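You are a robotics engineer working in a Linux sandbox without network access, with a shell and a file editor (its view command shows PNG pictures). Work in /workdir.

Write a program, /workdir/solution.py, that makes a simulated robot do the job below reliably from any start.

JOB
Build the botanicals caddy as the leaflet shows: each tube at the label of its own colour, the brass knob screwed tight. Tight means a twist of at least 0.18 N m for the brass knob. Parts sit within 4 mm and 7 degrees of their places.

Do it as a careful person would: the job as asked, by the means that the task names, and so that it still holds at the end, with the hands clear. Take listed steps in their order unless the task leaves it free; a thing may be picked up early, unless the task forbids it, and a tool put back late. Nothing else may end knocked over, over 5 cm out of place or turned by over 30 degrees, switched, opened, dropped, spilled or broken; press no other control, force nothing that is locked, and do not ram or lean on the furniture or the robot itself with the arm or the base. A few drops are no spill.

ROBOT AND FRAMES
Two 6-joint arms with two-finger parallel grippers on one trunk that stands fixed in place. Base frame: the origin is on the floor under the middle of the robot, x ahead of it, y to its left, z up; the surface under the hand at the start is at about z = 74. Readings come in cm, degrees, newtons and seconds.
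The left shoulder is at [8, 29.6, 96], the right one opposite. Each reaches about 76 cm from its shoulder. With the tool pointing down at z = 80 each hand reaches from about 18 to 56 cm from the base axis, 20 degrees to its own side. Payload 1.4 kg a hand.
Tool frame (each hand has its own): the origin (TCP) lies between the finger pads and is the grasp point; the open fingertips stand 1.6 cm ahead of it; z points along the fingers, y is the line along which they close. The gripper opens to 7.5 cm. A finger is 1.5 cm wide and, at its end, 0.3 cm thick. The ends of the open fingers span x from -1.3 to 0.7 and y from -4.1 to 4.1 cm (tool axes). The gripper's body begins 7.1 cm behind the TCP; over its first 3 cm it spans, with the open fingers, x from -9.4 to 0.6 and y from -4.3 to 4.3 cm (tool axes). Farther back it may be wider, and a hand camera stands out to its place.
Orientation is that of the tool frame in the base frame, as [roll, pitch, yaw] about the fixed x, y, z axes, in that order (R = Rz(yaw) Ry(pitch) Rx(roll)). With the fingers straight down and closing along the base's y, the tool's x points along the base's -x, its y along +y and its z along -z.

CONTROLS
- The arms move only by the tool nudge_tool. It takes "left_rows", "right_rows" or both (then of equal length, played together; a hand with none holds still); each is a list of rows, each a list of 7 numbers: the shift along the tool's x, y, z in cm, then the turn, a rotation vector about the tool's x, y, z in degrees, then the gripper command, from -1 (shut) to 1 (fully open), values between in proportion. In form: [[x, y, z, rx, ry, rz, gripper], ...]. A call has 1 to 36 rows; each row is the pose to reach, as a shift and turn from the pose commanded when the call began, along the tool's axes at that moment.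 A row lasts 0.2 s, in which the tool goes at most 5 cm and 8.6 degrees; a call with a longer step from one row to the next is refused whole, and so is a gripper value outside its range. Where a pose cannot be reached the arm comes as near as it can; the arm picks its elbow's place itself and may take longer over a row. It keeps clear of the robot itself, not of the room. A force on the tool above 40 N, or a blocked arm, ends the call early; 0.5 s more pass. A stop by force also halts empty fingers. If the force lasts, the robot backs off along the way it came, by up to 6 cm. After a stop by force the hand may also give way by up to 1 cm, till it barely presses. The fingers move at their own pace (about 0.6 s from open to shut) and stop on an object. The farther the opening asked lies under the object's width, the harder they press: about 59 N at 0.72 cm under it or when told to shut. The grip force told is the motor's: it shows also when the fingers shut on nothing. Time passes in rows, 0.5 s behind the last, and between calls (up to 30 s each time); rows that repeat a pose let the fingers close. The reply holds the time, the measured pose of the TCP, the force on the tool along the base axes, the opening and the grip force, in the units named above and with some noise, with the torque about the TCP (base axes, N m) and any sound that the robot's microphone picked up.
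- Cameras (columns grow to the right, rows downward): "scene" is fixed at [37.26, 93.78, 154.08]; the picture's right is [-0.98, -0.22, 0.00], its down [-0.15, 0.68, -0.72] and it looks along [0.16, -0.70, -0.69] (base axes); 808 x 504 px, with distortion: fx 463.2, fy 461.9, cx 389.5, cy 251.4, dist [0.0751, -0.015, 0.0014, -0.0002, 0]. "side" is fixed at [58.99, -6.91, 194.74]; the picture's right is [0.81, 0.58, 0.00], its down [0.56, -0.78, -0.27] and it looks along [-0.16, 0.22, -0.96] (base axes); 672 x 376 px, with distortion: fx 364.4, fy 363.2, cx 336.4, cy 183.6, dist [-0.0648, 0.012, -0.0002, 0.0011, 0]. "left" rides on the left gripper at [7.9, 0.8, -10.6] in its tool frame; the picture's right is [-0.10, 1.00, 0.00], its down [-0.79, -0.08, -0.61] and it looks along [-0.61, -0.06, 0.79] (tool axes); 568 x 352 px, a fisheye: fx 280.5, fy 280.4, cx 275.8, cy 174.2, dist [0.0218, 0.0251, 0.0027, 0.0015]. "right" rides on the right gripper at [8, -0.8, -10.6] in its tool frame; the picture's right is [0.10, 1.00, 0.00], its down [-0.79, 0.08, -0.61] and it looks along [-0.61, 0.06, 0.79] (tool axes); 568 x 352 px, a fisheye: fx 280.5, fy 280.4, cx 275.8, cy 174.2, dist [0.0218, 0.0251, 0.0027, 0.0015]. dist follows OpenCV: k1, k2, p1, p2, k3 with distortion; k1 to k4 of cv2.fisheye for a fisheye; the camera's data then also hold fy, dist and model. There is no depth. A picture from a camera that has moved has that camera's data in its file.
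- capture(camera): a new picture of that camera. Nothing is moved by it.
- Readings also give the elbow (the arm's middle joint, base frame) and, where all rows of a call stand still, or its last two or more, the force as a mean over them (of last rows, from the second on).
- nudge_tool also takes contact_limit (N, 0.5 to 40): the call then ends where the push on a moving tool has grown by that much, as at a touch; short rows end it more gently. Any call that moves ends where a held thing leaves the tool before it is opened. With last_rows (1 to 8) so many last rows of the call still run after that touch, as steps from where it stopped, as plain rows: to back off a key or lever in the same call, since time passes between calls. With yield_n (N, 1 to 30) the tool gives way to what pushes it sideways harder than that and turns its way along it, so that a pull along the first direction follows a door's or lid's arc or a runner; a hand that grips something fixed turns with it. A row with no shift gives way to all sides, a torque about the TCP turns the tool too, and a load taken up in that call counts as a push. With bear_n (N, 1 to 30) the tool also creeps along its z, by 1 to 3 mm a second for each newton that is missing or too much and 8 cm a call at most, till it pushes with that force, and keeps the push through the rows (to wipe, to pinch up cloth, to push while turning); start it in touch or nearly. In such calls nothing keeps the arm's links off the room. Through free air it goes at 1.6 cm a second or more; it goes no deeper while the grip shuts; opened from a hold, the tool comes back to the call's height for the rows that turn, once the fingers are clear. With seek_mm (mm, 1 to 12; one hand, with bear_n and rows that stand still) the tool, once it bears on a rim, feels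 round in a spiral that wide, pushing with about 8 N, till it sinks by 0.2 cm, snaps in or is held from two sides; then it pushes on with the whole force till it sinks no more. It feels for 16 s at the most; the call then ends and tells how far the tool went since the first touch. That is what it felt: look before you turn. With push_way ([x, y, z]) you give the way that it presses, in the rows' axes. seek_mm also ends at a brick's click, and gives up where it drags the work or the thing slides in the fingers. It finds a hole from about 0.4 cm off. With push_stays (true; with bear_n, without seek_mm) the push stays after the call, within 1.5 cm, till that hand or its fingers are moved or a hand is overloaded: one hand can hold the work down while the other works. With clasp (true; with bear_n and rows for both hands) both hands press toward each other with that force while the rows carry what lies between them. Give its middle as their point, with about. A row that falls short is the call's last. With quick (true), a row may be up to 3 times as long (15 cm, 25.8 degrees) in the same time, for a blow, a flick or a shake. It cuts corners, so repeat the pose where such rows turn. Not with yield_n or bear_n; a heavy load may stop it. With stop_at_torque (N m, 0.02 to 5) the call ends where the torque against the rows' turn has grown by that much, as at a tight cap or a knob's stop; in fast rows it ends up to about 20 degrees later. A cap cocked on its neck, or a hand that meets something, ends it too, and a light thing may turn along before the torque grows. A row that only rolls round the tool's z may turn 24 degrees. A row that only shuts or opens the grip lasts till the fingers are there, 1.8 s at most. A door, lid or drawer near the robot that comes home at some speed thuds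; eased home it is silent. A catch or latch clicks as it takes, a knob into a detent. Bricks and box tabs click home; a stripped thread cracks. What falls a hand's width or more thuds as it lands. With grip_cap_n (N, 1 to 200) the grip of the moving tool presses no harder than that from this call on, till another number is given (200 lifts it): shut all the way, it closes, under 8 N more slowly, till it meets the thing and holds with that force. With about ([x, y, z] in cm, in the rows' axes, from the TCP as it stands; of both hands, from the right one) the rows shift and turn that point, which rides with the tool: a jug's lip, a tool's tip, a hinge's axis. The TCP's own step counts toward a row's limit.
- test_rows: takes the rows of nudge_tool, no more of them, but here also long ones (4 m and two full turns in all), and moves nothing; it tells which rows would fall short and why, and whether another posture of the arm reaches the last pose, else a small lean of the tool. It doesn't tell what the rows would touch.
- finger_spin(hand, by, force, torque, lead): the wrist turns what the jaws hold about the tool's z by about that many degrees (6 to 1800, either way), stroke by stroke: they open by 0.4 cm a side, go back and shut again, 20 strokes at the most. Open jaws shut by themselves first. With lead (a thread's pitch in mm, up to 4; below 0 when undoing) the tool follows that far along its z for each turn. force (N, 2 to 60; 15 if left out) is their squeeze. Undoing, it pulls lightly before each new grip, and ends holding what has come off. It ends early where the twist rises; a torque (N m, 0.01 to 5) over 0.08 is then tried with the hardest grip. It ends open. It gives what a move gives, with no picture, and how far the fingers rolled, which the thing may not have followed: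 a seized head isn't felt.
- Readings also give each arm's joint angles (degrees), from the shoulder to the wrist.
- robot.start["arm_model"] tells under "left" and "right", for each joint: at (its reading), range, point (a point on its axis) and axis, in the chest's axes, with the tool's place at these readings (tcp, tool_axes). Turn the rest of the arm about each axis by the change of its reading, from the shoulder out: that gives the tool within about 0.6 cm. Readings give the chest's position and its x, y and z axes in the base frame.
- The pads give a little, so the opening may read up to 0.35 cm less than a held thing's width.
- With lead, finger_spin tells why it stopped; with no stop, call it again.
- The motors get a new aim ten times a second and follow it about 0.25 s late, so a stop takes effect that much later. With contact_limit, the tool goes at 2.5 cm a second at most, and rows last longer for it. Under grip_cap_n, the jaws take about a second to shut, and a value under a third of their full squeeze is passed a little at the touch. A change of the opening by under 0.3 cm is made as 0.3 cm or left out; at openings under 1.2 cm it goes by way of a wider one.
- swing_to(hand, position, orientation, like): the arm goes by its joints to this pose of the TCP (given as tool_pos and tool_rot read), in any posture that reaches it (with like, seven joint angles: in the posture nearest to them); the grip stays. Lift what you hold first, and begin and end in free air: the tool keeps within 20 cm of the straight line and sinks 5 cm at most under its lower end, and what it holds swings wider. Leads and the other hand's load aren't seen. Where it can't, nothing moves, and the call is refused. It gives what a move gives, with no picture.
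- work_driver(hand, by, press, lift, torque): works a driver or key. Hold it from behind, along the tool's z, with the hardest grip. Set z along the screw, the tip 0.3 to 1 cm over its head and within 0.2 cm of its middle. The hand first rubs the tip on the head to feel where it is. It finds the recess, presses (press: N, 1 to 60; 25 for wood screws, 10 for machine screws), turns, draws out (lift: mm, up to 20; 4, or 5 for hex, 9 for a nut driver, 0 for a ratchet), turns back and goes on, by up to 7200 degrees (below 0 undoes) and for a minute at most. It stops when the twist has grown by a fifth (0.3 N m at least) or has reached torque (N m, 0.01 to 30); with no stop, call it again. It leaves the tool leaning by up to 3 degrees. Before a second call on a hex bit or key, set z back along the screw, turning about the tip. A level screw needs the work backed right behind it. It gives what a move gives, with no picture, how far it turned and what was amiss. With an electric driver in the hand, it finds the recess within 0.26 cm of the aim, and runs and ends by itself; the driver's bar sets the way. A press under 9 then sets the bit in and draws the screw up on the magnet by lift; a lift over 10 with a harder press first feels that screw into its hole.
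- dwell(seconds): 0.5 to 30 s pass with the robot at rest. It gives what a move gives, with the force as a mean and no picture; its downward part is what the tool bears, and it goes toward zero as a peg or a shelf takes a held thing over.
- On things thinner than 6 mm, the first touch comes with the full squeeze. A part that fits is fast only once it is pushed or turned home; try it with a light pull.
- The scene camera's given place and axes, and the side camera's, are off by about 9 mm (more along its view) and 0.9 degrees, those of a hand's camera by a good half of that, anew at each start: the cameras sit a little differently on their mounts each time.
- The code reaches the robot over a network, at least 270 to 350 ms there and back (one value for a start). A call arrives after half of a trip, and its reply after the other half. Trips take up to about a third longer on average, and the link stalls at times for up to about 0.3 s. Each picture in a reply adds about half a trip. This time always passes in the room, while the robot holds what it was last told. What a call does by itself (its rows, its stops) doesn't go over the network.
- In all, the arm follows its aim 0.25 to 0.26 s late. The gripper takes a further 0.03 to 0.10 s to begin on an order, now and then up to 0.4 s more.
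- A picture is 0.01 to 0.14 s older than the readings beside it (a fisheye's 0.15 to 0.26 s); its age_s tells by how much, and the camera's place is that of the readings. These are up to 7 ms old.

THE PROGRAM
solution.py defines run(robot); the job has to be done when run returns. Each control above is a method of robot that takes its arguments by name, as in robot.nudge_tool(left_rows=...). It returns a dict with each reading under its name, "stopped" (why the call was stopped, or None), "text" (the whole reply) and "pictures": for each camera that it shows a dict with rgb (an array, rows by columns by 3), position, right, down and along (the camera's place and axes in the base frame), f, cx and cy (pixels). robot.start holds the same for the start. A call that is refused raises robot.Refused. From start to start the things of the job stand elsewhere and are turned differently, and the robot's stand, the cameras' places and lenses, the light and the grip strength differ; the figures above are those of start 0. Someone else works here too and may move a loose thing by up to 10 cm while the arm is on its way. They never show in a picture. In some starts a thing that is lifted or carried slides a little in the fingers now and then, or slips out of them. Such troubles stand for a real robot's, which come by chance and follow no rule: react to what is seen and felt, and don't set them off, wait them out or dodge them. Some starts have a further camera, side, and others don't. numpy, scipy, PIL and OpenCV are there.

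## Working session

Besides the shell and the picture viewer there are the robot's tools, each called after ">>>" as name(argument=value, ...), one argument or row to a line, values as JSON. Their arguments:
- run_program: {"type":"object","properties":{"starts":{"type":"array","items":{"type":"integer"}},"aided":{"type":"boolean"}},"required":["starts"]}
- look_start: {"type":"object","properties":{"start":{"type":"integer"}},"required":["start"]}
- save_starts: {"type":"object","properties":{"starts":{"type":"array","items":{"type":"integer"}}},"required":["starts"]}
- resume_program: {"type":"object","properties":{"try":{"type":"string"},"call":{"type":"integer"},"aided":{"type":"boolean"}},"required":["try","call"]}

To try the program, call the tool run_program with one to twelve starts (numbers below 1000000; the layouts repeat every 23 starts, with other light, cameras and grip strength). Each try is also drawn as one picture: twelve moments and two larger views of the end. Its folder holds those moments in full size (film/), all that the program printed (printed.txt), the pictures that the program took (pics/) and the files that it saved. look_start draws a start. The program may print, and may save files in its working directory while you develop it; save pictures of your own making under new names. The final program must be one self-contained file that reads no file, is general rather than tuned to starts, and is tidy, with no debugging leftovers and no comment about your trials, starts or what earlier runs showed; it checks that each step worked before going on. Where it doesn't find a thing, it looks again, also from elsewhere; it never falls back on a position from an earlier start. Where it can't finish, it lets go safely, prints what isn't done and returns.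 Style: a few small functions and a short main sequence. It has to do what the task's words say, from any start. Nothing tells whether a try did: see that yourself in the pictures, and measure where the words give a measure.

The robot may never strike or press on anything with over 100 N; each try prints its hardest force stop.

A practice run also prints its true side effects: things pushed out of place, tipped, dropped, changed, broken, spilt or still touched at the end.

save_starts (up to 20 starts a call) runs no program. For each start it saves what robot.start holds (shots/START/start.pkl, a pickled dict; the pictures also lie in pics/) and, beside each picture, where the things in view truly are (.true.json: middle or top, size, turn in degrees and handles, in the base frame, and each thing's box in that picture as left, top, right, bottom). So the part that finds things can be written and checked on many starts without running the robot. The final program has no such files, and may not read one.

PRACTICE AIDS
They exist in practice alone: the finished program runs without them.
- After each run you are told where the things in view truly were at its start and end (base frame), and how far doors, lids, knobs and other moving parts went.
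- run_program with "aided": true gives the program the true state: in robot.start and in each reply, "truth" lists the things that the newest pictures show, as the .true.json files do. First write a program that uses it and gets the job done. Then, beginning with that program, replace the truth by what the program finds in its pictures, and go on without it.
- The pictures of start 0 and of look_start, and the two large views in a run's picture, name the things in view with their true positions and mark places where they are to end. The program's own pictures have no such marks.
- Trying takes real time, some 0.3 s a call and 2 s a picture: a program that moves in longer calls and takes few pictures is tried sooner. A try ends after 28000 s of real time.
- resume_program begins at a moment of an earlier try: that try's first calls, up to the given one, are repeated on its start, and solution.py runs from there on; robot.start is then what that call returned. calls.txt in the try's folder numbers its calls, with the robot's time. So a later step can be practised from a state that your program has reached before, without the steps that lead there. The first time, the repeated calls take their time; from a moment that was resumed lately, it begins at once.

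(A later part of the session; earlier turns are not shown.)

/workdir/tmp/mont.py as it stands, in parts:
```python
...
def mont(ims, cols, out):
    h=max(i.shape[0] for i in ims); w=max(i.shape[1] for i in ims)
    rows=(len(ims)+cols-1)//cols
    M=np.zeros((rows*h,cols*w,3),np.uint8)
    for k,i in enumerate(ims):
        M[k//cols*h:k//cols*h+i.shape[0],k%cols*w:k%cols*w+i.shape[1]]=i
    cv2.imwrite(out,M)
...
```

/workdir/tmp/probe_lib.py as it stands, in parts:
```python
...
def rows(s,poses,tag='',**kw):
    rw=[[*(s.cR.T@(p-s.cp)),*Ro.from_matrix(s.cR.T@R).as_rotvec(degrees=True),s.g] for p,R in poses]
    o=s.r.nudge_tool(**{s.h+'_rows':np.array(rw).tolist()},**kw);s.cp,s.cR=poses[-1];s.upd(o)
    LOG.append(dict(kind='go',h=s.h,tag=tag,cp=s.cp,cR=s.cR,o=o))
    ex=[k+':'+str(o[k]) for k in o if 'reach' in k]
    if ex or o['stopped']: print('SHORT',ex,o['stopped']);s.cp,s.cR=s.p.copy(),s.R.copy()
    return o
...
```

View /workdir/tmp/a.png

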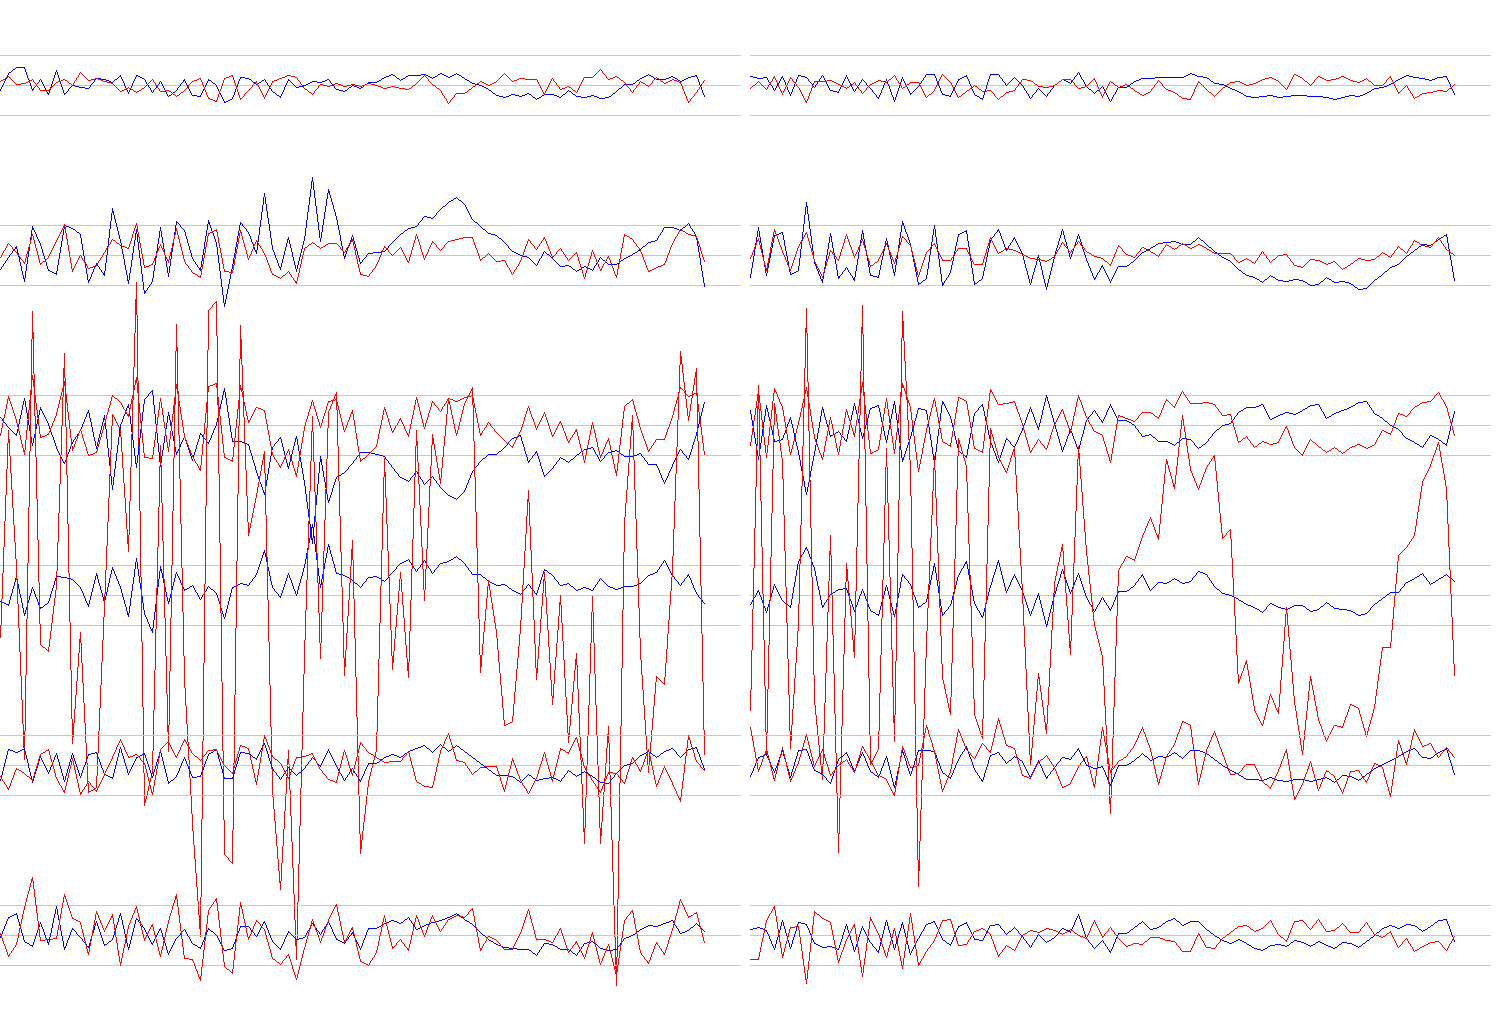

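```bash
cd /workdir; df -h . | tail -1; mkdir -p src; cat > tmp/mot.py <<'E'
import numpy as np, pickle
from scipy.spatial.transform import Rotation as Ro
np.set_printoptions(suppress=True,precision=2,linewidth=170)
LINKS=((2,(2,0,0)),(1,(0,0,26.4)),(1,(0,0,25.22)),(1,(0,0,7.4)),(0,(0,0,0)),(2,(4.4,0,16.65)))
FR=np.array([.38,.85,.65,.45,.4,.3])
def rot(ax,deg):
    c,s=np.cos(np.radians(deg)),np.sin(np.radians(deg));i,j=(ax+1)%3,(ax+2)%3;M=np.eye(3);M[i,i]=M[j,j]=c;M[i,j]=-s;M[j,i]=s;return M
def ori(psi,phi): return rot(2,psi)@rot(1,180-phi)
OUT=open('log.txt','w')
def log(*a): print(*a,file=OUT,flush=True)
class Arm:
    def __init__(s,robot,h):
        s.r=robot;s.h=h;s.w=7.5;s.sh=np.array([6,30 if h=='left' else -30,96.]);s.upd(robot.start);s.cq=s.q.copy();s.dir=np.zeros(6)
    def fk(s,q):
        p=s.sh;R=np.eye(3)
        for (ax,l),a in zip(LINKS,q):R=R@rot(ax,a);p=p+R@l
        return p,R
    def ik(s,p,R):
        W=p-R@[4.4,0,16.65]-s.sh;a=np.arctan2(W[1],W[0]);u=np.array([np.cos(a),np.sin(a),0]);n=np.array([-u[1],u[0],0])
        z=R[:,2];pit=np.arctan2(z@u,z[2])%(2*np.pi);r=W@u-2-7.4*np.sin(pit);hh=W[2]-7.4*np.cos(pit)
        c=np.clip((r*r+hh*hh-26.4**2-25.22**2)/(2*26.4*25.22),-.9,.99);e=np.arccos(c);q2=np.arctan2(r,hh)-np.arctan2(25.22*np.sin(e),26.4+25.22*c)
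        return np.degrees([a,q2,e,pit-q2-e,-np.arcsin(z@n),np.arctan2(R[:,0]@n,R[:,1]@n)])
    def upd(s,o):
        s.o=o;s.p=np.array(o[s.h+'_tool_pos']);s.R=Ro.from_euler('xyz',o[s.h+'_tool_rot'],degrees=True).as_matrix();s.q=s.ik(s.p,s.R)
    def head(s,p): return np.degrees(np.arctan2(p[1]-s.sh[1],p[0]-s.sh[0]))
    def send(s,Q,tag='',**kw):
        p0,R0=s.fk(s.cq);rows=[]
        for q in Q:
            p,R=s.fk(q);rows.append([*(R0.T@(p-p0)),*Ro.from_matrix(R0.T@R).as_rotvec(degrees=True),s.w/3.75-1])
        o=s.r.nudge_tool(**{s.h+'_rows':np.array(rows).tolist()},**kw);s.upd(o);s.cq=Q[-1]
        ex=[l for l in o['text'].split('\n') if not l.startswith(('t:','left_','right_','chest'))]
        if o['stopped'] or any('reach' in l for l in ex) or 'bear_n' in kw:s.cq=s.q.copy()
        if ex:log('   !!',ex)
        return o
    def go(s,p,R,v=3,tag='',**kw):
        p=np.array(p,float);w=Ro.from_matrix(R@s.R.T).as_rotvec();n=min(34,int(max(np.linalg.norm(p-s.p)/v,np.linalg.norm(w)/.09))+1)
        Q=[];q0=s.q
        for k in np.r_[.1,1:n+1]:
            q=s.ik(s.p+(p-s.p)*k/n,Ro.from_rotvec(w*k/n).as_matrix()@s.R);s.dir=np.clip(s.dir+(q-q0)/.05,-1,1);q0=q;Q.append(q+FR*s.dir)
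        o=s.send(Q,**kw);log(s.h,tag,o['t'],'to',p,'err',s.p-p,Ro.from_matrix(s.R@R.T).as_rotvec(degrees=True).round(1),'q',(s.q-q0).round(1),'F',o[s.h+'_force'],o[s.h+'_moment'],o[s.h+'_width']);return o
    def grip(s,w,**kw):
        s.w=w;o=s.send([s.cq],**kw);log('grip',o[s.h+'_width'],o[s.h+'_finger_force']);return o
def thing(o,name): return [t for t in o['truth'] if name in t['name']]
E
cat tmp/mot.py > solution.py; cat >> solution.py <<'E'
def run(robot):
    L=Arm(robot,'left');R=Arm(robot,'right');S=robot.start
    b=np.array(thing(S,'caddy base')[0]['centre']);b[2]=0
    def see(A,nm):
        o=robot.capture(camera=A.h);t=min(thing(o,nm),key=lambda t:np.linalg.norm(t['centre']-A.p))
        log('      ',nm,t['centre'],'tilt',t['tilt'],'yaw',t['yaw'],[(t['centre'],t['yaw']) for t in thing(o,'caddy base')]);return np.array(t['centre'])
    phi=35;Rb=ori(L.head(b),phi)
    for nm,i,zg,hh,zs in (('sleeve',0,77.4,4.2,76),('plate',0,76.3,2.4,80.2),('sleeve',1,77.4,4.2,82.6),('knob',0,76.8,3.55,87)):
        p=np.array(thing(S,nm)[i]['centre']);p[2]=0;Rp=ori(L.head(p),phi);L.w=5
        L.go(p+[0,0,92],Rp);L.go(p+[0,0,80],Rp);L.go(p+[0,0,zg],Rp,1);L.grip(0);see(L,nm)
        dz=L.p[2]-74;L.go(p+[0,0,93],Rp);L.go(b+[0,0,88.2+dz+2],Rb);L.go(b+[0,0,88.2+dz+.8],Rb)
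        off=see(L,nm)-[0,0,hh/2]-L.p;log('off',off);a=np.radians(L.head(b));u=np.array([np.cos(a),np.sin(a),0]);v=np.array([-u[1],u[0],0])
        if i==0:
          for d in (u*.35,u*.2,-u*.2,-u*.35,v*.35,v*.2,-v*.2,-v*.35):
            L.go(b+d-off+[0,0,89.6],Rb,1);L.go(b+d-off+[0,0,88.7],Rb,.5);c=see(L,nm)
            L.go(L.p-[0,0,1.5],Rb,.3,'peck');c2=see(L,nm);log('PECK',nm,'from',np.array([(c-b)@u,(c-b)@v,c[2]-hh/2]),'to',np.array([(c2-b)@u,(c2-b)@v,c2[2]-hh/2]))
            L.go(L.p+[0,0,1.8],Rb,.5)
        L.go(b-off+[0,0,89.6],Rb,1);L.go(b-off+[0,0,88.9],Rb,.5);off=see(L,nm)-[0,0,hh/2]-L.p
        L.go(b-off+[0,0,88.6],Rb,.3);L.go(b-off+[0,0,87],Rb,.3);c=see(L,nm)
        if nm!='knob':
            if c[2]-hh/2>87.8:log('FAIL');return
            L.go(b-off+[0,0,zs],Rb,.6);see(L,nm);L.grip(4.5);L.go(b+[0,0,93],Rb);see(L,nm)
    for k in range(16):
        c=see(L,'knob');ax=b+[0,0,L.p[2]]-off*[1,1,0];p=L.p.copy()
        L.go(p-[0,0,.2],ori(L.head(b)-35,phi),tag='turn');L.grip(4.6);see(L,'knob')
        L.go(p,ori(L.head(b)+35,phi));L.grip(0)
    L.grip(5);L.go(b+[0,0,95],Rb)
    p=np.array([60,30,0.]);L.go(p+[0,0,92],ori(0,45))
    for phi in (45,55,65):
        L.go(p+[0,0,83],ori(0,phi))
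        for z in (80,78,77,76,75.3):
            L.go(p+[0,0,z],ori(0,phi),1,'table%d'%phi)
            if L.p[2]>z+1:break
        robot.capture(camera='scene');robot.capture(camera='right')
    L.go(p+[0,0,92],ori(0,45))
E
```

```text
/dev/vda        252G  1.8G   80G   3% /
```

>>> run_program(
  starts=[2],
  aided=true,
)

```text
start 2: the program ran to its end; ended at 541 s after 341 calls; force stops 0; side effects: none; picture: runs/006_start2/film.png
truly, at the start (base frame, cm): marble caddy base middle [52.3, -1.7, 81.1], turned -90.0 degrees; walnut sleeve middle [42.1, 36.6, 76.1], turned -78.0 degrees; walnut sleeve middle [55.2, 39.4, 76.1], turned 154.0 degrees; bamboo guide plate middle [48.7, 23.5, 75.2], turned -78.0 degrees; blue-capped pea flower tube middle [36.5, -25.9, 79.8], turned -108.0 degrees; red-capped hibiscus tube middle [49.6, -26.5, 79.8], turned -96.0 degrees; yellow-capped chamomile tube middle [35.8, -20.4, 79.8], turned -90.0 degrees; purple-capped lavender tube middle [48.7, -21.0, 79.8], turned -78.0 degrees; green-capped mint tube middle [35.1, -14.8, 79.8], turned -72.0 degrees; pink-capped rose tube middle [37.2, -31.5, 79.8], turned -63.0 degrees; orange-capped calendula tube middle [50.6, -32.1, 79.8], turned -51.0 degrees; brass knob middle [69.9, 39.9, 75.8], turned 51.0 degrees; bamboo tube holder middle [36.2, -23.1, 75.3], turned -83.0 degrees; bamboo tube holder middle [49.6, -26.5, 75.3], turned -80.0 degrees; bamboo valve holder middle [-12.0, -58.7, 75.1], turned 180.0 degrees
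truly, at the end (base frame, cm): marble caddy base middle [52.3, -1.7, 81.1], turned -90.0 degrees; walnut sleeve middle [52.3, -1.8, 78.1], turned -122.0 degrees; walnut sleeve middle [52.2, -1.8, 84.7], turned 109.0 degrees; bamboo guide plate middle [52.3, -1.7, 81.4], turned -103.0 degrees; blue-capped pea flower tube middle [36.5, -25.9, 79.8], turned -108.0 degrees; red-capped hibiscus tube middle [49.6, -26.5, 79.8], turned -96.0 degrees; yellow-capped chamomile tube middle [35.8, -20.4, 79.8], turned -90.0 degrees; purple-capped lavender tube middle [48.7, -21.0, 79.8], turned -78.0 degrees; green-capped mint tube middle [35.1, -14.8, 79.8], turned -72.0 degrees; pink-capped rose tube middle [37.2, -31.5, 79.8], turned -63.0 degrees; orange-capped calendula tube middle [50.6, -32.1, 79.8], turned -51.0 degrees; brass knob middle [52.3, -1.7, 88.9], turned 38.0 degrees; leaflet middle [76.8, -2.0, 87.3], turned -97.0 degrees; bamboo tube holder middle [36.2, -23.1, 75.3], turned -83.0 degrees; bamboo tube holder middle [49.6, -26.5, 75.3], turned -80.0 degrees; bamboo valve holder middle [-12.0, -58.7, 75.1], turned 180.0 degrees
```

```bash
cd /workdir; f=runs/006_start2/log.txt; head -22 $f | cut -c1-190; grep -E "PECK|!!|FAIL" $f; grep -A1 -E "left turn" $f | grep -v '^--' | sed -E 's/to \[[^]]*\]//; s/ q \[[^]]*\]//' | cut -c1-150; grep table $f | sed -E 's/ q \[[^]]*\]//' | cut -c1-150
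```

```text
   !! ["left joints allow a turn about the tool's z of: [120.0, -120.0]"]
left  3.4 to [42.1 36.6 92. ] err [ 0.   -0.12 -0.24] [0.1 0.8 0.2] q [-0.4  0.7 -0.5  0.6 -0.5 -0.4] F [-0.2, -0.4, 0.7] [-0.03, 0.07, -0.01] 5.02
   !! ["left joints allow a turn about the tool's z of: [120.0, -120.0]"]
left  5.3 to [42.1 36.6 80. ] err [ 0.02 -0.07 -0.06] [-0.2  0.7 -0. ] q [-0.1  0.3 -0.7  1.1  0.  -0.1] F [0.9, 0.1, 2.6] [-0.01, 0.07, 0.0] 5.02
   !! ["left joints allow a turn about the tool's z of: [120.0, -120.0]"]
left  7.0 to [42.1 36.6 77.4] err [-0.38  0.17 -0.25] [-0.2  0.8  0.3] q [0.4 0.2 0.1 0.5 0.2 0.1] F [0.8, -0.6, 1.0] [-0.02, 0.06, 0.07] 5.02
   !! ["left joints allow a turn about the tool's z of: [120.0, -120.0]"]
grip 2.32 59.6
       sleeve [42.2, 36.6, 76.1] tilt 2 yaw -77.0 [([52.3, -1.7, 81.1], -90.0)]
   !! ["left joints allow a turn about the tool's z of: [120.0, -120.0]"]
left  11.5 to [42.1 36.6 93. ] err [-0.06 -0.09  0.25] [-0.  -0.2 -0.4] q [-0.  -0.5 -0.   0.3  0.3  0.3] F [-0.7, 1.0, -3.5] [0.05, -0.09, 0.03] 2.32
   !! ["left joints allow a turn about the tool's z of: [120.0, -120.0]"]
left  15.4 to [52.3 -1.7 93.3] err [-0.17  0.06 -0.12] [ 0.2  0.4 -0.2] q [-0.  -0.1  0.2  0.2  0.2  0.1] F [-7.3, 5.0, -2.0] [-0.04, -0.1, 0.04] 2.32
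   !! ["left joints allow a turn about the tool's z of: [120.0, -120.0]"]
left  16.7 to [52.3 -1.7 92.1] err [-0.16  0.09 -0.38] [ 0.3  0.4 -0.1] q [-0.   0.1  0.6 -0.1  0.1  0.1] F [1.3, 0.7, 1.2] [0.05, 0.06, 0.01] 2.32
       sleeve [52.3, -1.4, 90.5] tilt 1 yaw -122.0 [([52.3, -1.7, 81.1], -90.0)]
off [ 0.16  0.21 -3.32]
   !! ["left joints allow a turn about the tool's z of: [120.0, -120.0]"]
left  18.8 to [52.43 -2.11 92.92] err [-0.17  0.11 -0.46] [0.4 0.3 0.2] q [-0.1 -0.   0.9 -0.4 -0.3 -0.2] F [1.0, 0.1, -0.4] [0.01, 0.0, -0.03] 2.32
   !! ["left joints allow a turn about the tool's z of: [120.0, -120.0]"]
left  20.2 to [52.43 -2.11 92.02] err [-0.03  0.16 -0.27] [ 0.1  0.3 -0.2] q [ 0.2  0.   0.5 -0.2  0.3  0.2] F [1.0, -0.8, 1.3] [0.02, 0.06, 0.02] 2.32
       sleeve [52.4, -1.9, 90.5] tilt 1 yaw -122.0 [([52.3, -1.7, 81.1], -90.0)]
   !! ["left joints allow a turn about the tool's z of: [120.0, -120.0]"]
   !! ["left joints allow a turn about the tool's z of: [120.0, -120.0]"]
   !! ["left joints allow a turn about the tool's z of: [120.0, -120.0]"]
   !! ["left joints allow a turn about the tool's z of: [120.0, -120.0]"]
   !! ["left joints allow a turn about the tool's z of: [120.0, -120.0]"]
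   !! ["left joints allow a turn about the tool's z of: [120.0, -120.0]"]
   !! ["left joints allow a turn about the tool's z of: [120.0, -120.0]"]
   !! ["left joints allow a turn about the tool's z of: [120.0, -120.0]"]
   !! ["left joints allow a turn about the tool's z of: [120.0, -120.0]"]
   !! ["left joints allow a turn about the tool's z of: [120.0, -120.0]"]
PECK sleeve from [ 0.2  -0.11 88.4 ] to [ 0.  0. 87.]
   !! ["left joints allow a turn about the tool's z of: [120.0, -120.0]"]
   !! ["left joints allow a turn about the tool's z of: [120.0, -120.0]"]
   !! ["left joints allow a turn about the tool's z of: [120.0, -120.0]"]
   !! ["left joints allow a turn about the tool's z of: [120.0, -120.0]"]
PECK sleeve from [-0.08 -0.06 88.4 ] to [-0.14  0.03 86.6 ]
   !! ["left joints allow a turn about the tool's z of: [120.0, -120.0]"]
   !! ["left joints allow a turn about the tool's z of: [120.0, -120.0]"]
   !! ["left joints allow a turn about the tool's z of: [120.0, -120.0]"]
   !! ["left joints allow a turn about the tool's z of: [120.0, -120.0]"]
PECK sleeve from [-0.39 -0.14 88.6 ] to [-0.19 -0.25 88.2 ]
   !! ["left joints allow a turn about the tool's z of: [120.0, -120.0]"]
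   !! ["left joints allow a turn about the tool's z of: [120.0, -120.0]"]
   !! ["left joints allow a turn about the tool's z of: [120.0, -120.0]"]
   !! ["left joints allow a turn about the tool's z of: [120.0, -120.0]"]
PECK sleeve from [-0.53 -0.12 88.6 ] to [-0.17 -0.11 88.  ]
   !! ["left joints allow a turn about the tool's z of: [120.0, -120.0]"]
   !! ["left joints allow a turn about the tool's z of: [120.0, -120.0]"]
   !! ["left joints allow a turn about the tool's z of: [120.0, -120.0]"]
   !! ["left joints allow a turn about the tool's z of: [120.0, -120.0]"]
PECK sleeve from [-0.25  0.19 88.4 ] to [-0.06  0.08 87.2 ]
   !! ["left joints allow a turn about the tool's z of: [120.0, -120.0]"]
   !! ["left joints allow a turn about the tool's z of: [120.0, -120.0]"]
   !! ["left joints allow a turn about the tool's z of: [120.0, -120.0]"]
   !! ["left joints allow a turn about the tool's z of: [120.0, -120.0]"]
PECK sleeve from [ 0.  0. 89.] to [-0.14  0.03 87.4 ]
   !! ["left joints allow a turn about the tool's z of: [120.0, -120.0]"]
   !! ["left joints allow a turn about the tool's z of: [120.0, -120.0]"]
   !! ["left joints allow a turn about the tool's z of: [120.0, -120.0]"]
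   !! ["left joints allow a turn about the tool's z of: [120.0, -120.0]"]
PECK sleeve from [-0.33 -0.23 88.3 ] to [-0.08 -0.06 87.8 ]
   !! ["left joints allow a turn about the tool's z of: [120.0, -120.0]"]
   !! ["left joints allow a turn about the tool's z of: [120.0, -120.0]"]
   !! ["left joints allow a turn about the tool's z of: [120.0, -120.0]"]
   !! ["left joints allow a turn about the tool's z of: [120.0, -120.0]"]
PECK sleeve from [-0.27 -0.31 88.2 ] to [-0.05 -0.28 88.2 ]
   !! ["left joints allow a turn about the tool's z of: [120.0, -120.0]"]
   !! ["left joints allow a turn about the tool's z of: [120.0, -120.0]"]
   !! ["left joints allow a turn about the tool's z of: [120.0, -120.0]"]
   !! ["left joints allow a turn about the tool's z of: [120.0, -120.0]"]
   !! ["left joints allow a turn about the tool's z of: [120.0, -120.0]"]
   !! ["left joints allow a turn about the tool's z of: [120.0, -120.0]"]
   !! ["left joints allow a turn about the tool's z of: [120.0, -120.0]"]
   !! ["left joints allow a turn about the tool's z of: [120.0, -120.0]"]
   !! ["left joints allow a turn about the tool's z of: [120.0, -120.0]"]
   !! ["left joints allow a turn about the tool's z of: [120.0, -120.0]"]
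   !! ["left joints allow a turn about the tool's z of: [120.0, -120.0]"]
   !! ["left joints allow a turn about the tool's z of: [120.0, -120.0]"]
   !! ["left joints allow a turn about the tool's z of: [120.0, -120.0]"]
   !! ["left joints allow a turn about the tool's z of: [120.0, -120.0]"]
   !! ["left joints allow a turn about the tool's z of: [120.0, -120.0]"]
   !! ["left joints allow a turn about the tool's z of: [120.0, -120.0]"]
   !! ["left joints allow a turn about the tool's z of: [120.0, -120.0]"]
   !! ["left joints allow a turn about the tool's z of: [120.0, -120.0]"]
PECK plate from [-0.03  0.22 88.1 ] to [-0.14  0.03 86.1 ]
   !! ["left joints allow a turn about the tool's z of: [120.0, -120.0]"]
   !! ["left joints allow a turn about the tool's z of: [120.0, -120.0]"]
   !! ["left joints allow a turn about the tool's z of: [120.0, -120.0]"]
   !! ["left joints allow a turn about the tool's z of: [120.0, -120.0]"]
PECK plate from [-0.17  0.25 88.4 ] to [-0.14  0.03 86.9 ]
   !! ["left joints allow a turn about the tool's z of: [120.0, -120.0]"]
   !! ["left joints allow a turn about the tool's z of: [120.0, -120.0]"]
   !! ["left joints allow a turn about the tool's z of: [120.0, -120.0]"]
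   !! ["left joints allow a turn about the tool's z of: [120.0, -120.0]"]
PECK plate from [-0.78  0.07 88.4 ] to [-0.72 -0.01 88.2 ]
   !! ["left joints allow a turn about the tool's z of: [120.0, -120.0]"]
   !! ["left joints allow a turn about the tool's z of: [120.0, -120.0]"]
   !! ["left joints allow a turn about the tool's z of: [120.0, -120.0]"]
   !! ["left joints allow a turn about the tool's z of: [120.0, -120.0]"]
PECK plate from [-0.92  0.1  88.2 ] to [-0.64  0.05 88.2 ]
   !! ["left joints allow a turn about the tool's z of: [120.0, -120.0]"]
   !! ["left joints allow a turn about the tool's z of: [120.0, -120.0]"]
   !! ["left joints allow a turn about the tool's z of: [120.0, -120.0]"]
   !! ["left joints allow a turn about the tool's z of: [120.0, -120.0]"]
PECK plate from [-0.48  0.52 88.2 ] to [-0.26  0.55 88.2 ]
   !! ["left joints allow a turn about the tool's z of: [120.0, -120.0]"]
   !! ["left joints allow a turn about the tool's z of: [120.0, -120.0]"]
   !! ["left joints allow a turn about the tool's z of: [120.0, -120.0]"]
   !! ["left joints allow a turn about the tool's z of: [120.0, -120.0]"]
PECK plate from [-0.39  0.22 88.2 ] to [-0.39  0.22 88.2 ]
   !! ["left joints allow a turn about the tool's z of: [120.0, -120.0]"]
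   !! ["left joints allow a turn about the tool's z of: [120.0, -120.0]"]
   !! ["left joints allow a turn about the tool's z of: [120.0, -120.0]"]
   !! ["left joints allow a turn about the tool's z of: [120.0, -120.0]"]
PECK plate from [-0.36 -0.   88.2 ] to [-0.08 -0.06 87.5 ]
   !! ["left joints allow a turn about the tool's z of: [120.0, -120.0]"]
   !! ["left joints allow a turn about the tool's z of: [120.0, -120.0]"]
   !! ["left joints allow a turn about the tool's z of: [120.0, -120.0]"]
   !! ["left joints allow a turn about the tool's z of: [120.0, -120.0]"]
PECK plate from [-0.17 -0.11 88.1 ] to [-0.08 -0.06 86.4 ]
   !! ["left joints allow a turn about the tool's z of: [120.0, -120.0]"]
   !! ["left joints allow a turn about the tool's z of: [120.0, -120.0]"]
   !! ["left joints allow a turn about the tool's z of: [120.0, -120.0]"]
   !! ["left joints allow a turn about the tool's z of: [120.0, -120.0]"]
   !! ["left joints allow a turn about the tool's z of: [120.0, -120.0]"]
   !! ["left joints allow a turn about the tool's z of: [120.0, -120.0]"]
   !! ["left joints allow a turn about the tool's z of: [120.0, -120.0]"]
   !! ["left joints allow a turn about the tool's z of: [120.0, -120.0]"]
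   !! ["left joints allow a turn about the tool's z of: [120.0, -120.0]"]
   !! ["left joints allow a turn about the tool's z of: [120.0, -120.0]"]
   !! ["left joints allow a turn about the tool's z of: [120.0, -120.0]"]
   !! ["left joints allow a turn about the tool's z of: [120.0, -120.0]"]
   !! ["left joints allow a turn about the tool's z of: [120.0, -120.0]"]
   !! ["left joints allow a turn about the tool's z of: [120.0, -120.0]"]
   !! ["left joints allow a turn about the tool's z of: [120.0, -120.0]"]
   !! ["left joints allow a turn about the tool's z of: [120.0, -120.0]"]
   !! ["left joints allow a turn about the tool's z of: [120.0, -120.0]"]
   !! ["left joints allow a turn about the tool's z of: [120.0, -120.0]"]
   !! ["left joints allow a turn about the tool's z of: [120.0, -120.0]"]
   !! ["left joints allow a turn about the tool's z of: [120.0, -120.0]"]
   !! ["left joints allow a turn about the tool's z of: [120.0, -120.0]"]
   !! ["left joints allow a turn about the tool's z of: [120.0, -120.0]"]
   !! ["left joints allow a turn about the tool's z of: [120.0, -120.0]"]
   !! ["left joints allow a turn about the tool's z of: [30.0, -30.0]"]
   !! ["left joints allow a turn about the tool's z of: [120.0, -120.0]"]
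   !! ["left joints allow a turn about the tool's z of: [120.0, -120.0]"]
   !! ["left joints allow a turn about the tool's z of: [120.0, -120.0]"]
   !! ["left joints allow a turn about the tool's z of: [120.0, -120.0]"]
   !! ["left joints allow a turn about the tool's z of: [120.0, -120.0]"]
   !! ["left joints allow a turn about the tool's z of: [120.0, -120.0]"]
   !! ["left joints allow a turn about the tool's z of: [120.0, -120.0]"]
   !! ["left joints allow a turn about the tool's z of: [120.0, -120.0]"]
PECK knob from [ 0.03  0.14 88.02] to [ 0.    0.   87.52]
   !! ["left joints allow a turn about the tool's z of: [120.0, -120.0]"]
   !! ["left joints allow a turn about the tool's z of: [120.0, -120.0]"]
   !! ["left joints allow a turn about the tool's z of: [120.0, -120.0]"]
   !! ["left joints allow a turn about the tool's z of: [120.0, -120.0]"]
PECK knob from [-0.17  0.25 88.22] to [-0.17  0.25 88.22]
   !! ["left joints allow a turn about the tool's z of: [120.0, -120.0]"]
   !! ["left joints allow a turn about the tool's z of: [120.0, -120.0]"]
   !! ["left joints allow a turn about the tool's z of: [120.0, -120.0]"]
   !! ["left joints allow a turn about the tool's z of: [120.0, -120.0]"]
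PECK knob from [-0.75  0.21 88.42] to [-0.33  0.13 88.22]
   !! ["left joints allow a turn about the tool's z of: [120.0, -120.0]"]
   !! ["left joints allow a turn about the tool's z of: [120.0, -120.0]"]
   !! ["left joints allow a turn about the tool's z of: [120.0, -120.0]"]
   !! ["left joints allow a turn about the tool's z of: [120.0, -120.0]"]
PECK knob from [-0.83  0.16 88.22] to [-0.7   0.13 88.22]
   !! ["left joints allow a turn about the tool's z of: [120.0, -120.0]"]
   !! ["left joints allow a turn about the tool's z of: [120.0, -120.0]"]
   !! ["left joints allow a turn about the tool's z of: [120.0, -120.0]"]
   !! ["left joints allow a turn about the tool's z of: [120.0, -120.0]"]
PECK knob from [-0.53  0.6  88.22] to [-0.62  0.55 88.22]
   !! ["left joints allow a turn about the tool's z of: [120.0, -120.0]"]
   !! ["left joints allow a turn about the tool's z of: [120.0, -120.0]"]
   !! ["left joints allow a turn about the tool's z of: [120.0, -120.0]"]
   !! ["left joints allow a turn about the tool's z of: [120.0, -120.0]"]
PECK knob from [-0.42  0.44 88.22] to [-0.42  0.44 88.22]
   !! ["left joints allow a turn about the tool's z of: [120.0, -120.0]"]
   !! ["left joints allow a turn about the tool's z of: [120.0, -120.0]"]
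   !! ["left joints allow a turn about the tool's z of: [120.0, -120.0]"]
   !! ["left joints allow a turn about the tool's z of: [120.0, -120.0]"]
PECK knob from [-0.36 -0.   88.22] to [-0.36 -0.   88.22]
   !! ["left joints allow a turn about the tool's z of: [120.0, -120.0]"]
   !! ["left joints allow a turn about the tool's z of: [120.0, -120.0]"]
   !! ["left joints allow a turn about the tool's z of: [120.0, -120.0]"]
   !! ["left joints allow a turn about the tool's z of: [120.0, -120.0]"]
PECK knob from [-0.28  0.05 88.22] to [-0.36 -0.   88.22]
   !! ["left joints allow a turn about the tool's z of: [120.0, -120.0]"]
   !! ["left joints allow a turn about the tool's z of: [120.0, -120.0]"]
   !! ["left joints allow a turn about the tool's z of: [120.0, -120.0]"]
   !! ["left joints allow a turn about the tool's z of: [120.0, -120.0]"]
   !! ["left joints allow a turn about the tool's z of: [120.0, -120.0]"]
   !! ["left joints allow a turn about the tool's z of: [80.0, -150.0]"]
   !! ["left joints allow a turn about the tool's z of: [80.0, -150.0]"]
   !! ["left joints allow a turn about the tool's z of: [150.0, -80.0]"]
   !! ["left joints allow a turn about the tool's z of: [150.0, -80.0]"]
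   !! ["left joints allow a turn about the tool's z of: [80.0, -150.0]"]
   !! ["left joints allow a turn about the tool's z of: [80.0, -150.0]"]
   !! ["left joints allow a turn about the tool's z of: [150.0, -80.0]"]
   !! ["left joints allow a turn about the tool's z of: [150.0, -80.0]"]
   !! ["left joints allow a turn about the tool's z of: [80.0, -150.0]"]
   !! ["left joints allow a turn about the tool's z of: [80.0, -150.0]"]
   !! ["left joints allow a turn about the tool's z of: [150.0, -80.0]"]
   !! ["left joints allow a turn about the tool's z of: [150.0, -80.0]"]
   !! ["left joints allow a turn about the tool's z of: [80.0, -150.0]"]
   !! ["left joints allow a turn about the tool's z of: [80.0, -150.0]"]
   !! ["left joints allow a turn about the tool's z of: [160.0, -80.0]"]
   !! ["left joints allow a turn about the tool's z of: [160.0, -80.0]"]
   !! ["left joints allow a turn about the tool's z of: [80.0, -150.0]"]
   !! ["left joints allow a turn about the tool's z of: [80.0, -150.0]"]
   !! ["left joints allow a turn about the tool's z of: [160.0, -80.0]"]
   !! ["left joints allow a turn about the tool's z of: [160.0, -80.0]"]
   !! ["left joints allow a turn about the tool's z of: [80.0, -150.0]"]
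   !! ["left joints allow a turn about the tool's z of: [80.0, -150.0]"]
   !! ["left joints allow a turn about the tool's z of: [160.0, -80.0]"]
   !! ["left joints allow a turn about the tool's z of: [160.0, -80.0]"]
   !! ["left joints allow a turn about the tool's z of: [80.0, -150.0]"]
   !! ["left joints allow a turn about the tool's z of: [80.0, -150.0]"]
   !! ["left joints allow a turn about the tool's z of: [160.0, -80.0]"]
   !! ["left joints allow a turn about the tool's z of: [160.0, -80.0]"]
   !! ["left joints allow a turn about the tool's z of: [80.0, -150.0]"]
   !! ["left joints allow a turn about the tool's z of: [80.0, -150.0]"]
   !! ["left joints allow a turn about the tool's z of: [160.0, -80.0]"]
   !! ["left joints allow a turn about the tool's z of: [160.0, -80.0]"]
   !! ["left joints allow a turn about the tool's z of: [80.0, -150.0]"]
   !! ["left joints allow a turn about the tool's z of: [80.0, -150.0]"]
   !! ["left joints allow a turn about the tool's z of: [160.0, -80.0]"]
   !! ["left joints allow a turn about the tool's z of: [160.0, -80.0]"]
   !! ["left joints allow a turn about the tool's z of: [80.0, -150.0]"]
   !! ["left joints allow a turn about the tool's z of: [80.0, -150.0]"]
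   !! ["left joints allow a turn about the tool's z of: [160.0, -80.0]"]
   !! ["left joints allow a turn about the tool's z of: [160.0, -80.0]"]
   !! ["left joints allow a turn about the tool's z of: [80.0, -150.0]"]
   !! ["left joints allow a turn about the tool's z of: [80.0, -150.0]"]
   !! ["left joints allow a turn about the tool's z of: [160.0, -80.0]"]
   !! ["left joints allow a turn about the tool's z of: [160.0, -80.0]"]
   !! ["left joints allow a turn about the tool's z of: [80.0, -150.0]"]
   !! ["left joints allow a turn about the tool's z of: [80.0, -150.0]"]
   !! ["left joints allow a turn about the tool's z of: [160.0, -80.0]"]
   !! ["left joints allow a turn about the tool's z of: [160.0, -80.0]"]
   !! ["left joints allow a turn about the tool's z of: [80.0, -150.0]"]
   !! ["left joints allow a turn about the tool's z of: [80.0, -150.0]"]
   !! ["left joints allow a turn about the tool's z of: [160.0, -80.0]"]
   !! ["left joints allow a turn about the tool's z of: [160.0, -80.0]"]
   !! ["left joints allow a turn about the tool's z of: [80.0, -150.0]"]
   !! ["left joints allow a turn about the tool's z of: [80.0, -150.0]"]
   !! ["left joints allow a turn about the tool's z of: [160.0, -80.0]"]
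   !! ["left joints allow a turn about the tool's z of: [160.0, -80.0]"]
   !! ["left joints allow a turn about the tool's z of: [80.0, -150.0]"]
   !! ["left joints allow a turn about the tool's z of: [80.0, -150.0]"]
   !! ["left joints allow a turn about the tool's z of: [160.0, -80.0]"]
   !! ["left joints allow a turn about the tool's z of: [160.0, -80.0]"]
   !! ["left joints allow a turn about the tool's z of: [80.0, -150.0]"]
   !! ["left joints allow a turn about the tool's z of: [80.0, -150.0]"]
   !! ["left joints allow a turn about the tool's z of: [160.0, -80.0]"]
   !! ["left joints allow a turn about the tool's z of: [160.0, -80.0]"]
   !! ["left joints allow a turn about the tool's z of: [160.0, -80.0]"]
   !! ["left joints allow a turn about the tool's z of: [120.0, -120.0]"]
   !! ["left joints allow a turn about the tool's z of: [120.0, -120.0]"]
   !! ["left joints allow a turn about the tool's z of: [120.0, -120.0]"]
   !! ["left joints allow a turn about the tool's z of: [120.0, -120.0]"]
   !! ["left joints allow a turn about the tool's z of: [120.0, -120.0]"]
   !! ["left joints allow a turn about the tool's z of: [120.0, -120.0]"]
   !! ["left joints allow a turn about the tool's z of: [120.0, -120.0]"]
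   !! ["left joints allow a turn about the tool's z of: [120.0, -120.0]"]
   !! ["left joints allow a turn about the tool's z of: [120.0, -120.0]"]
   !! ["left joints allow a turn about the tool's z of: [120.0, -120.0]"]
   !! ["left joints allow a turn about the tool's z of: [120.0, -120.0]"]
   !! ["left joints allow a turn about the tool's z of: [120.0, -120.0]"]
   !! ["left joints allow a turn about the tool's z of: [120.0, -120.0]"]
   !! ["left joints allow a turn about the tool's z of: [120.0, -120.0]"]
   !! ["left joints allow a turn about the tool's z of: [120.0, -120.0]"]
   !! ["left joints allow a turn about the tool's z of: [120.0, -120.0]"]
   !! ["left joints allow a turn about the tool's z of: [120.0, -120.0]"]
   !! ["left joints allow a turn about the tool's z of: [120.0, -120.0]", 'stops so far: 1', 'stopped in row 3 (left hand): the arm was blocked (hand on something outside); the commanded pose is now the measured one']
   !! ["left joints allow a turn about the tool's z of: [120.0, -120.0]", 'stops so far: 1']
left turn 316.0  err [0.43 0.33 0.08] [ 0.6 -0.4  1.1] F [-9.0, 4.2, -1.7] [-0.12, -0.19, 0.09] 3.12
   !! ["left joints allow a turn about the tool's z of: [80.0, -150.0]"]
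left turn 328.6  err [ 0.51  0.62 -0.05] [ 0.2 -0.3  1.5] F [-8.7, 5.0, 0.0] [-0.09, -0.08, 0.06] 3.12
   !! ["left joints allow a turn about the tool's z of: [80.0, -150.0]"]
left turn 341.5  err [ 0.62  0.74 -0.06] [ 1.4 -1.   1.1] F [-9.9, 5.9, 0.2] [-0.08, -0.45, 0.12] 3.08
   !! ["left joints allow a turn about the tool's z of: [80.0, -150.0]"]
left turn 354.0  err [ 0.62  0.82 -0.03] [ 1.  -1.2  1.7] F [-4.5, 3.3, 0.0] [0.19, 0.2, 0.09] 3.08
   !! ["left joints allow a turn about the tool's z of: [80.0, -150.0]"]
left turn 366.5  err [ 0.69  0.88 -0.07] [ 1.3 -1.   2. ] F [-5.2, 3.9, 0.2] [0.18, 0.3, 0.09] 3.08
   !! ["left joints allow a turn about the tool's z of: [80.0, -150.0]"]
left turn 378.5  err [ 0.74  0.95 -0.03] [ 1.2 -0.8  1.9] F [-5.0, 3.6, 0.0] [0.1, 0.11, 0.09] 3.08
   !! ["left joints allow a turn about the tool's z of: [80.0, -150.0]"]
left turn 390.6  err [ 0.81  1.05 -0.06] [ 1.1 -0.6  1.8] F [-8.5, 6.2, -0.4] [-0.14, -0.19, 0.1] 3.08
   !! ["left joints allow a turn about the tool's z of: [80.0, -150.0]"]
left turn 402.8  err [ 0.84  1.14 -0.04] [ 1.3 -1.   2.4] F [-4.4, 3.7, -0.6] [0.17, 0.27, 0.13] 3.08
   !! ["left joints allow a turn about the tool's z of: [80.0, -150.0]"]
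left turn 414.1  err [ 0.87  1.18 -0.03] [ 1.4 -0.9  2.5] F [-3.6, 4.5, -0.4] [-0.08, 0.17, 0.11] 3.08
   !! ["left joints allow a turn about the tool's z of: [80.0, -150.0]"]
left turn 425.7  err [ 0.85  1.16 -0.04] [ 1.4 -0.7  2.2] F [-5.7, 4.8, 0.0] [0.06, 0.15, 0.11] 3.08
   !! ["left joints allow a turn about the tool's z of: [80.0, -150.0]"]
left turn 437.5  err [ 0.95  1.27 -0.03] [ 1.4 -0.9  2.4] F [-6.1, 5.7, 0.1] [-0.19, 0.0, 0.12] 3.08
   !! ["left joints allow a turn about the tool's z of: [80.0, -150.0]"]
left turn 448.8  err [ 0.94  1.32 -0.03] [ 1.5 -0.8  2.2] F [-5.6, 5.5, 0.1] [-0.18, 0.02, 0.08] 3.08
   !! ["left joints allow a turn about the tool's z of: [80.0, -150.0]"]
left turn 460.2  err [ 0.97  1.36 -0.02] [ 1.5 -0.6  2.6] F [-5.5, 4.9, 0.2] [-0.21, 0.07, 0.12] 3.08
   !! ["left joints allow a turn about the tool's z of: [80.0, -150.0]"]
left turn 472.5  err [1.   1.39 0.03] [ 1.7 -0.8  2.3] F [0.5, 3.3, 0.1] [-0.12, 0.09, 0.05] 3.08
   !! ["left joints allow a turn about the tool's z of: [80.0, -150.0]"]
left turn 484.4  err [ 1.11  1.51 -0.02] [ 1.6 -1.   2.6] F [-5.9, 6.2, 0.0] [-0.08, 0.14, 0.16] 3.0
   !! ["left joints allow a turn about the tool's z of: [80.0, -150.0]"]
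left turn 495.8  err [ 1.1   1.54 -0.03] [ 1.7 -1.1  2.6] F [-7.4, 6.8, -0.4] [-0.18, -0.22, 0.15] 2.96
   !! ["left joints allow a turn about the tool's z of: [80.0, -150.0]"]
left table45 514.7 to [60. 30. 80.] err [-0.18 -0.09 -0.23] [ 0.1  0.7 -0. ] F [-0.6, 0.3, 2.4] [-0.04, 0.07, -0.03] 4.98
left table45 516.3 to [60. 30. 78.] err [-0.38  0.13 -0.37] [-0.   0.7  0.1] F [-1.8, 0.3, 2.2] [-0.01, 0.04, 0.0] 4.98
left table45 517.6 to [60. 30. 77.] err [-0.09 -0.18 -0.43] [ 0.   0.3 -0.2] F [-3.2, 0.1, 2.3] [-0.02, 0.1, 0.02] 4.98
left table45 518.8 to [60. 30. 76.] err [ 0.06  0.12 -0.14] [-0.   0.   0.1] F [0.5, -0.5, 2.1] [0.01, 0.08, 0.0] 4.98
left table45 520.1 to [60.  30.  75.3] err [ 0.05 -0.12  0.46] [ 0.  -0.3  0.1] F [-2.4, 0.1, 5.8] [0.13, 0.09, 0.05] 4.98
left table55 524.5 to [60. 30. 80.] err [-0.39  0.06 -0.38] [0.1 0.9 0.2] F [-2.0, 0.0, 2.1] [0.0, 0.08, -0.01] 4.98
left table55 525.9 to [60. 30. 78.] err [-0.3   0.   -0.36] [ 0.1  0.6 -0. ] F [-3.7, -0.5, 3.1] [0.0, 0.06, 0.03] 4.98
left table55 527.2 to [60. 30. 77.] err [-0.13  0.06 -0.21] [-0.1  0.4  0. ] F [-3.2, -0.1, 2.1] [0.07, 0.09, 0.05] 4.98
left table55 528.4 to [60. 30. 76.] err [-0.13 -0.17 -0.23] [ 0.1  0.2 -0.1] F [-3.2, 0.0, 2.1] [-0.01, 0.09, -0.03] 4.98
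left table55 529.7 to [60.  30.  75.3] err [0.08 0.05 0.39] [-0.2 -0.3  0.3] F [-6.0, 0.3, 5.8] [0.08, 0.11, -0.01] 4.98
left table65 534.0 to [60. 30. 80.] err [-0.22  0.26 -0.31] [0.1 0.5 0.2] F [-2.1, -0.6, 2.1] [-0.01, 0.09, -0.04] 4.98
left table65 535.4 to [60. 30. 78.] err [0.08 0.03 0.05] [0.1 0.3 0.4] F [-5.0, 0.2, 5.5] [0.03, 0.48, -0.1] 4.98
left table65 537.4 to [60. 30. 77.] err [0.09 0.2  1.05] [0.  0.3 0.2] F [-0.3, 0.0, 1.2] [0.01, 0.35, 0.06] 4.98
```

```bash
cd /workdir; f=runs/006_start2/log.txt; grep -v '!!' $f | sed -n '/left turn/,$p' | grep -E "^ +knob|^grip" | awk '/knob/{printf "%s%s%s t%s y%s b%s | ", $2,$3,$4,$6,$8,$12; n++; if(n%2==0) printf "\n"} /grip/{printf "g%s ",$2}'; python3 - <<'E'
import cv2,glob,sys
sys.path.insert(0,'tmp');from mont import mont
F=sorted(glob.glob('runs/006_start2/pics/*_left.png'));print(len(F))
S=sorted(glob.glob('runs/006_start2/pics/*_scene.png'))
ims=[cv2.imread(F[i])[:260,84:484] for i in (24,25,44,50,52,54,75,-1)]
ims+=[cv2.resize(cv2.imread(S[-3])[30:290,200:600],None,fx=1,fy=1)]
mont(ims,3,'tmp/a.png')
E
```

```text
g4.6 [52.3,-1.7,89.3] t0 y-27.0 b-90.0)] | g3.12 [52.3,-1.7,89.3] t0 y-27.0 b-90.0)] | 
g4.6 [52.3,-1.7,89.3] t0 y-96.0 b-90.0)] | g3.08 [52.3,-1.7,89.3] t0 y-96.0 b-90.0)] | 
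g4.6 [52.3,-1.7,89.3] t0 y-165.0 b-90.0)] | g3.08 [52.3,-1.7,89.3] t0 y-165.0 b-90.0)] | 
g4.56 [52.3,-1.7,89.2] t0 y126.0 b-90.0)] | g3.08 [52.3,-1.7,89.2] t0 y126.0 b-90.0)] | 
g4.6 [52.3,-1.7,89.2] t0 y58.0 b-90.0)] | g3.08 [52.3,-1.7,89.2] t0 y59.0 b-90.0)] | 
g4.6 [52.3,-1.7,89.2] t0 y-9.0 b-90.0)] | g3.08 [52.3,-1.7,89.2] t0 y-9.0 b-90.0)] | 
g4.6 [52.3,-1.7,89.2] t0 y-77.0 b-90.0)] | g3.08 [52.3,-1.7,89.2] t0 y-77.0 b-90.0)] | 
g4.56 [52.3,-1.7,89.1] t0 y-145.0 b-90.0)] | g3.08 [52.3,-1.7,89.1] t0 y-145.0 b-90.0)] | 
g4.56 [52.3,-1.7,89.1] t0 y148.0 b-90.0)] | g3.08 [52.3,-1.7,89.1] t0 y148.0 b-90.0)] | 
g4.56 [52.3,-1.7,89.1] t0 y80.0 b-90.0)] | g3.08 [52.3,-1.7,89.1] t0 y81.0 b-90.0)] | 
g4.56 [52.3,-1.7,89.1] t0 y14.0 b-90.0)] | g3.08 [52.3,-1.7,89.1] t0 y14.0 b-90.0)] | 
g4.56 [52.3,-1.7,89.0] t0 y-54.0 b-90.0)] | g3.08 [52.3,-1.7,89.0] t0 y-53.0 b-90.0)] | 
g4.56 [52.3,-1.7,89.0] t0 y-121.0 b-90.0)] | g3.08 [52.3,-1.7,89.0] t0 y-120.0 b-90.0)] | 
g4.56 [52.3,-1.7,89.0] t0 y172.0 b-90.0)] | g3.0 [52.3,-1.7,89.0] t0 y173.0 b-90.0)] | 
g4.64 [52.3,-1.7,89.0] t0 y106.0 b-90.0)] | g2.96 [52.3,-1.7,89.0] t0 y106.0 b-90.0)] | 
g4.6 [52.3,-1.7,88.9] t0 y38.0 b-90.0)] | g2.96 g4.98 103
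```

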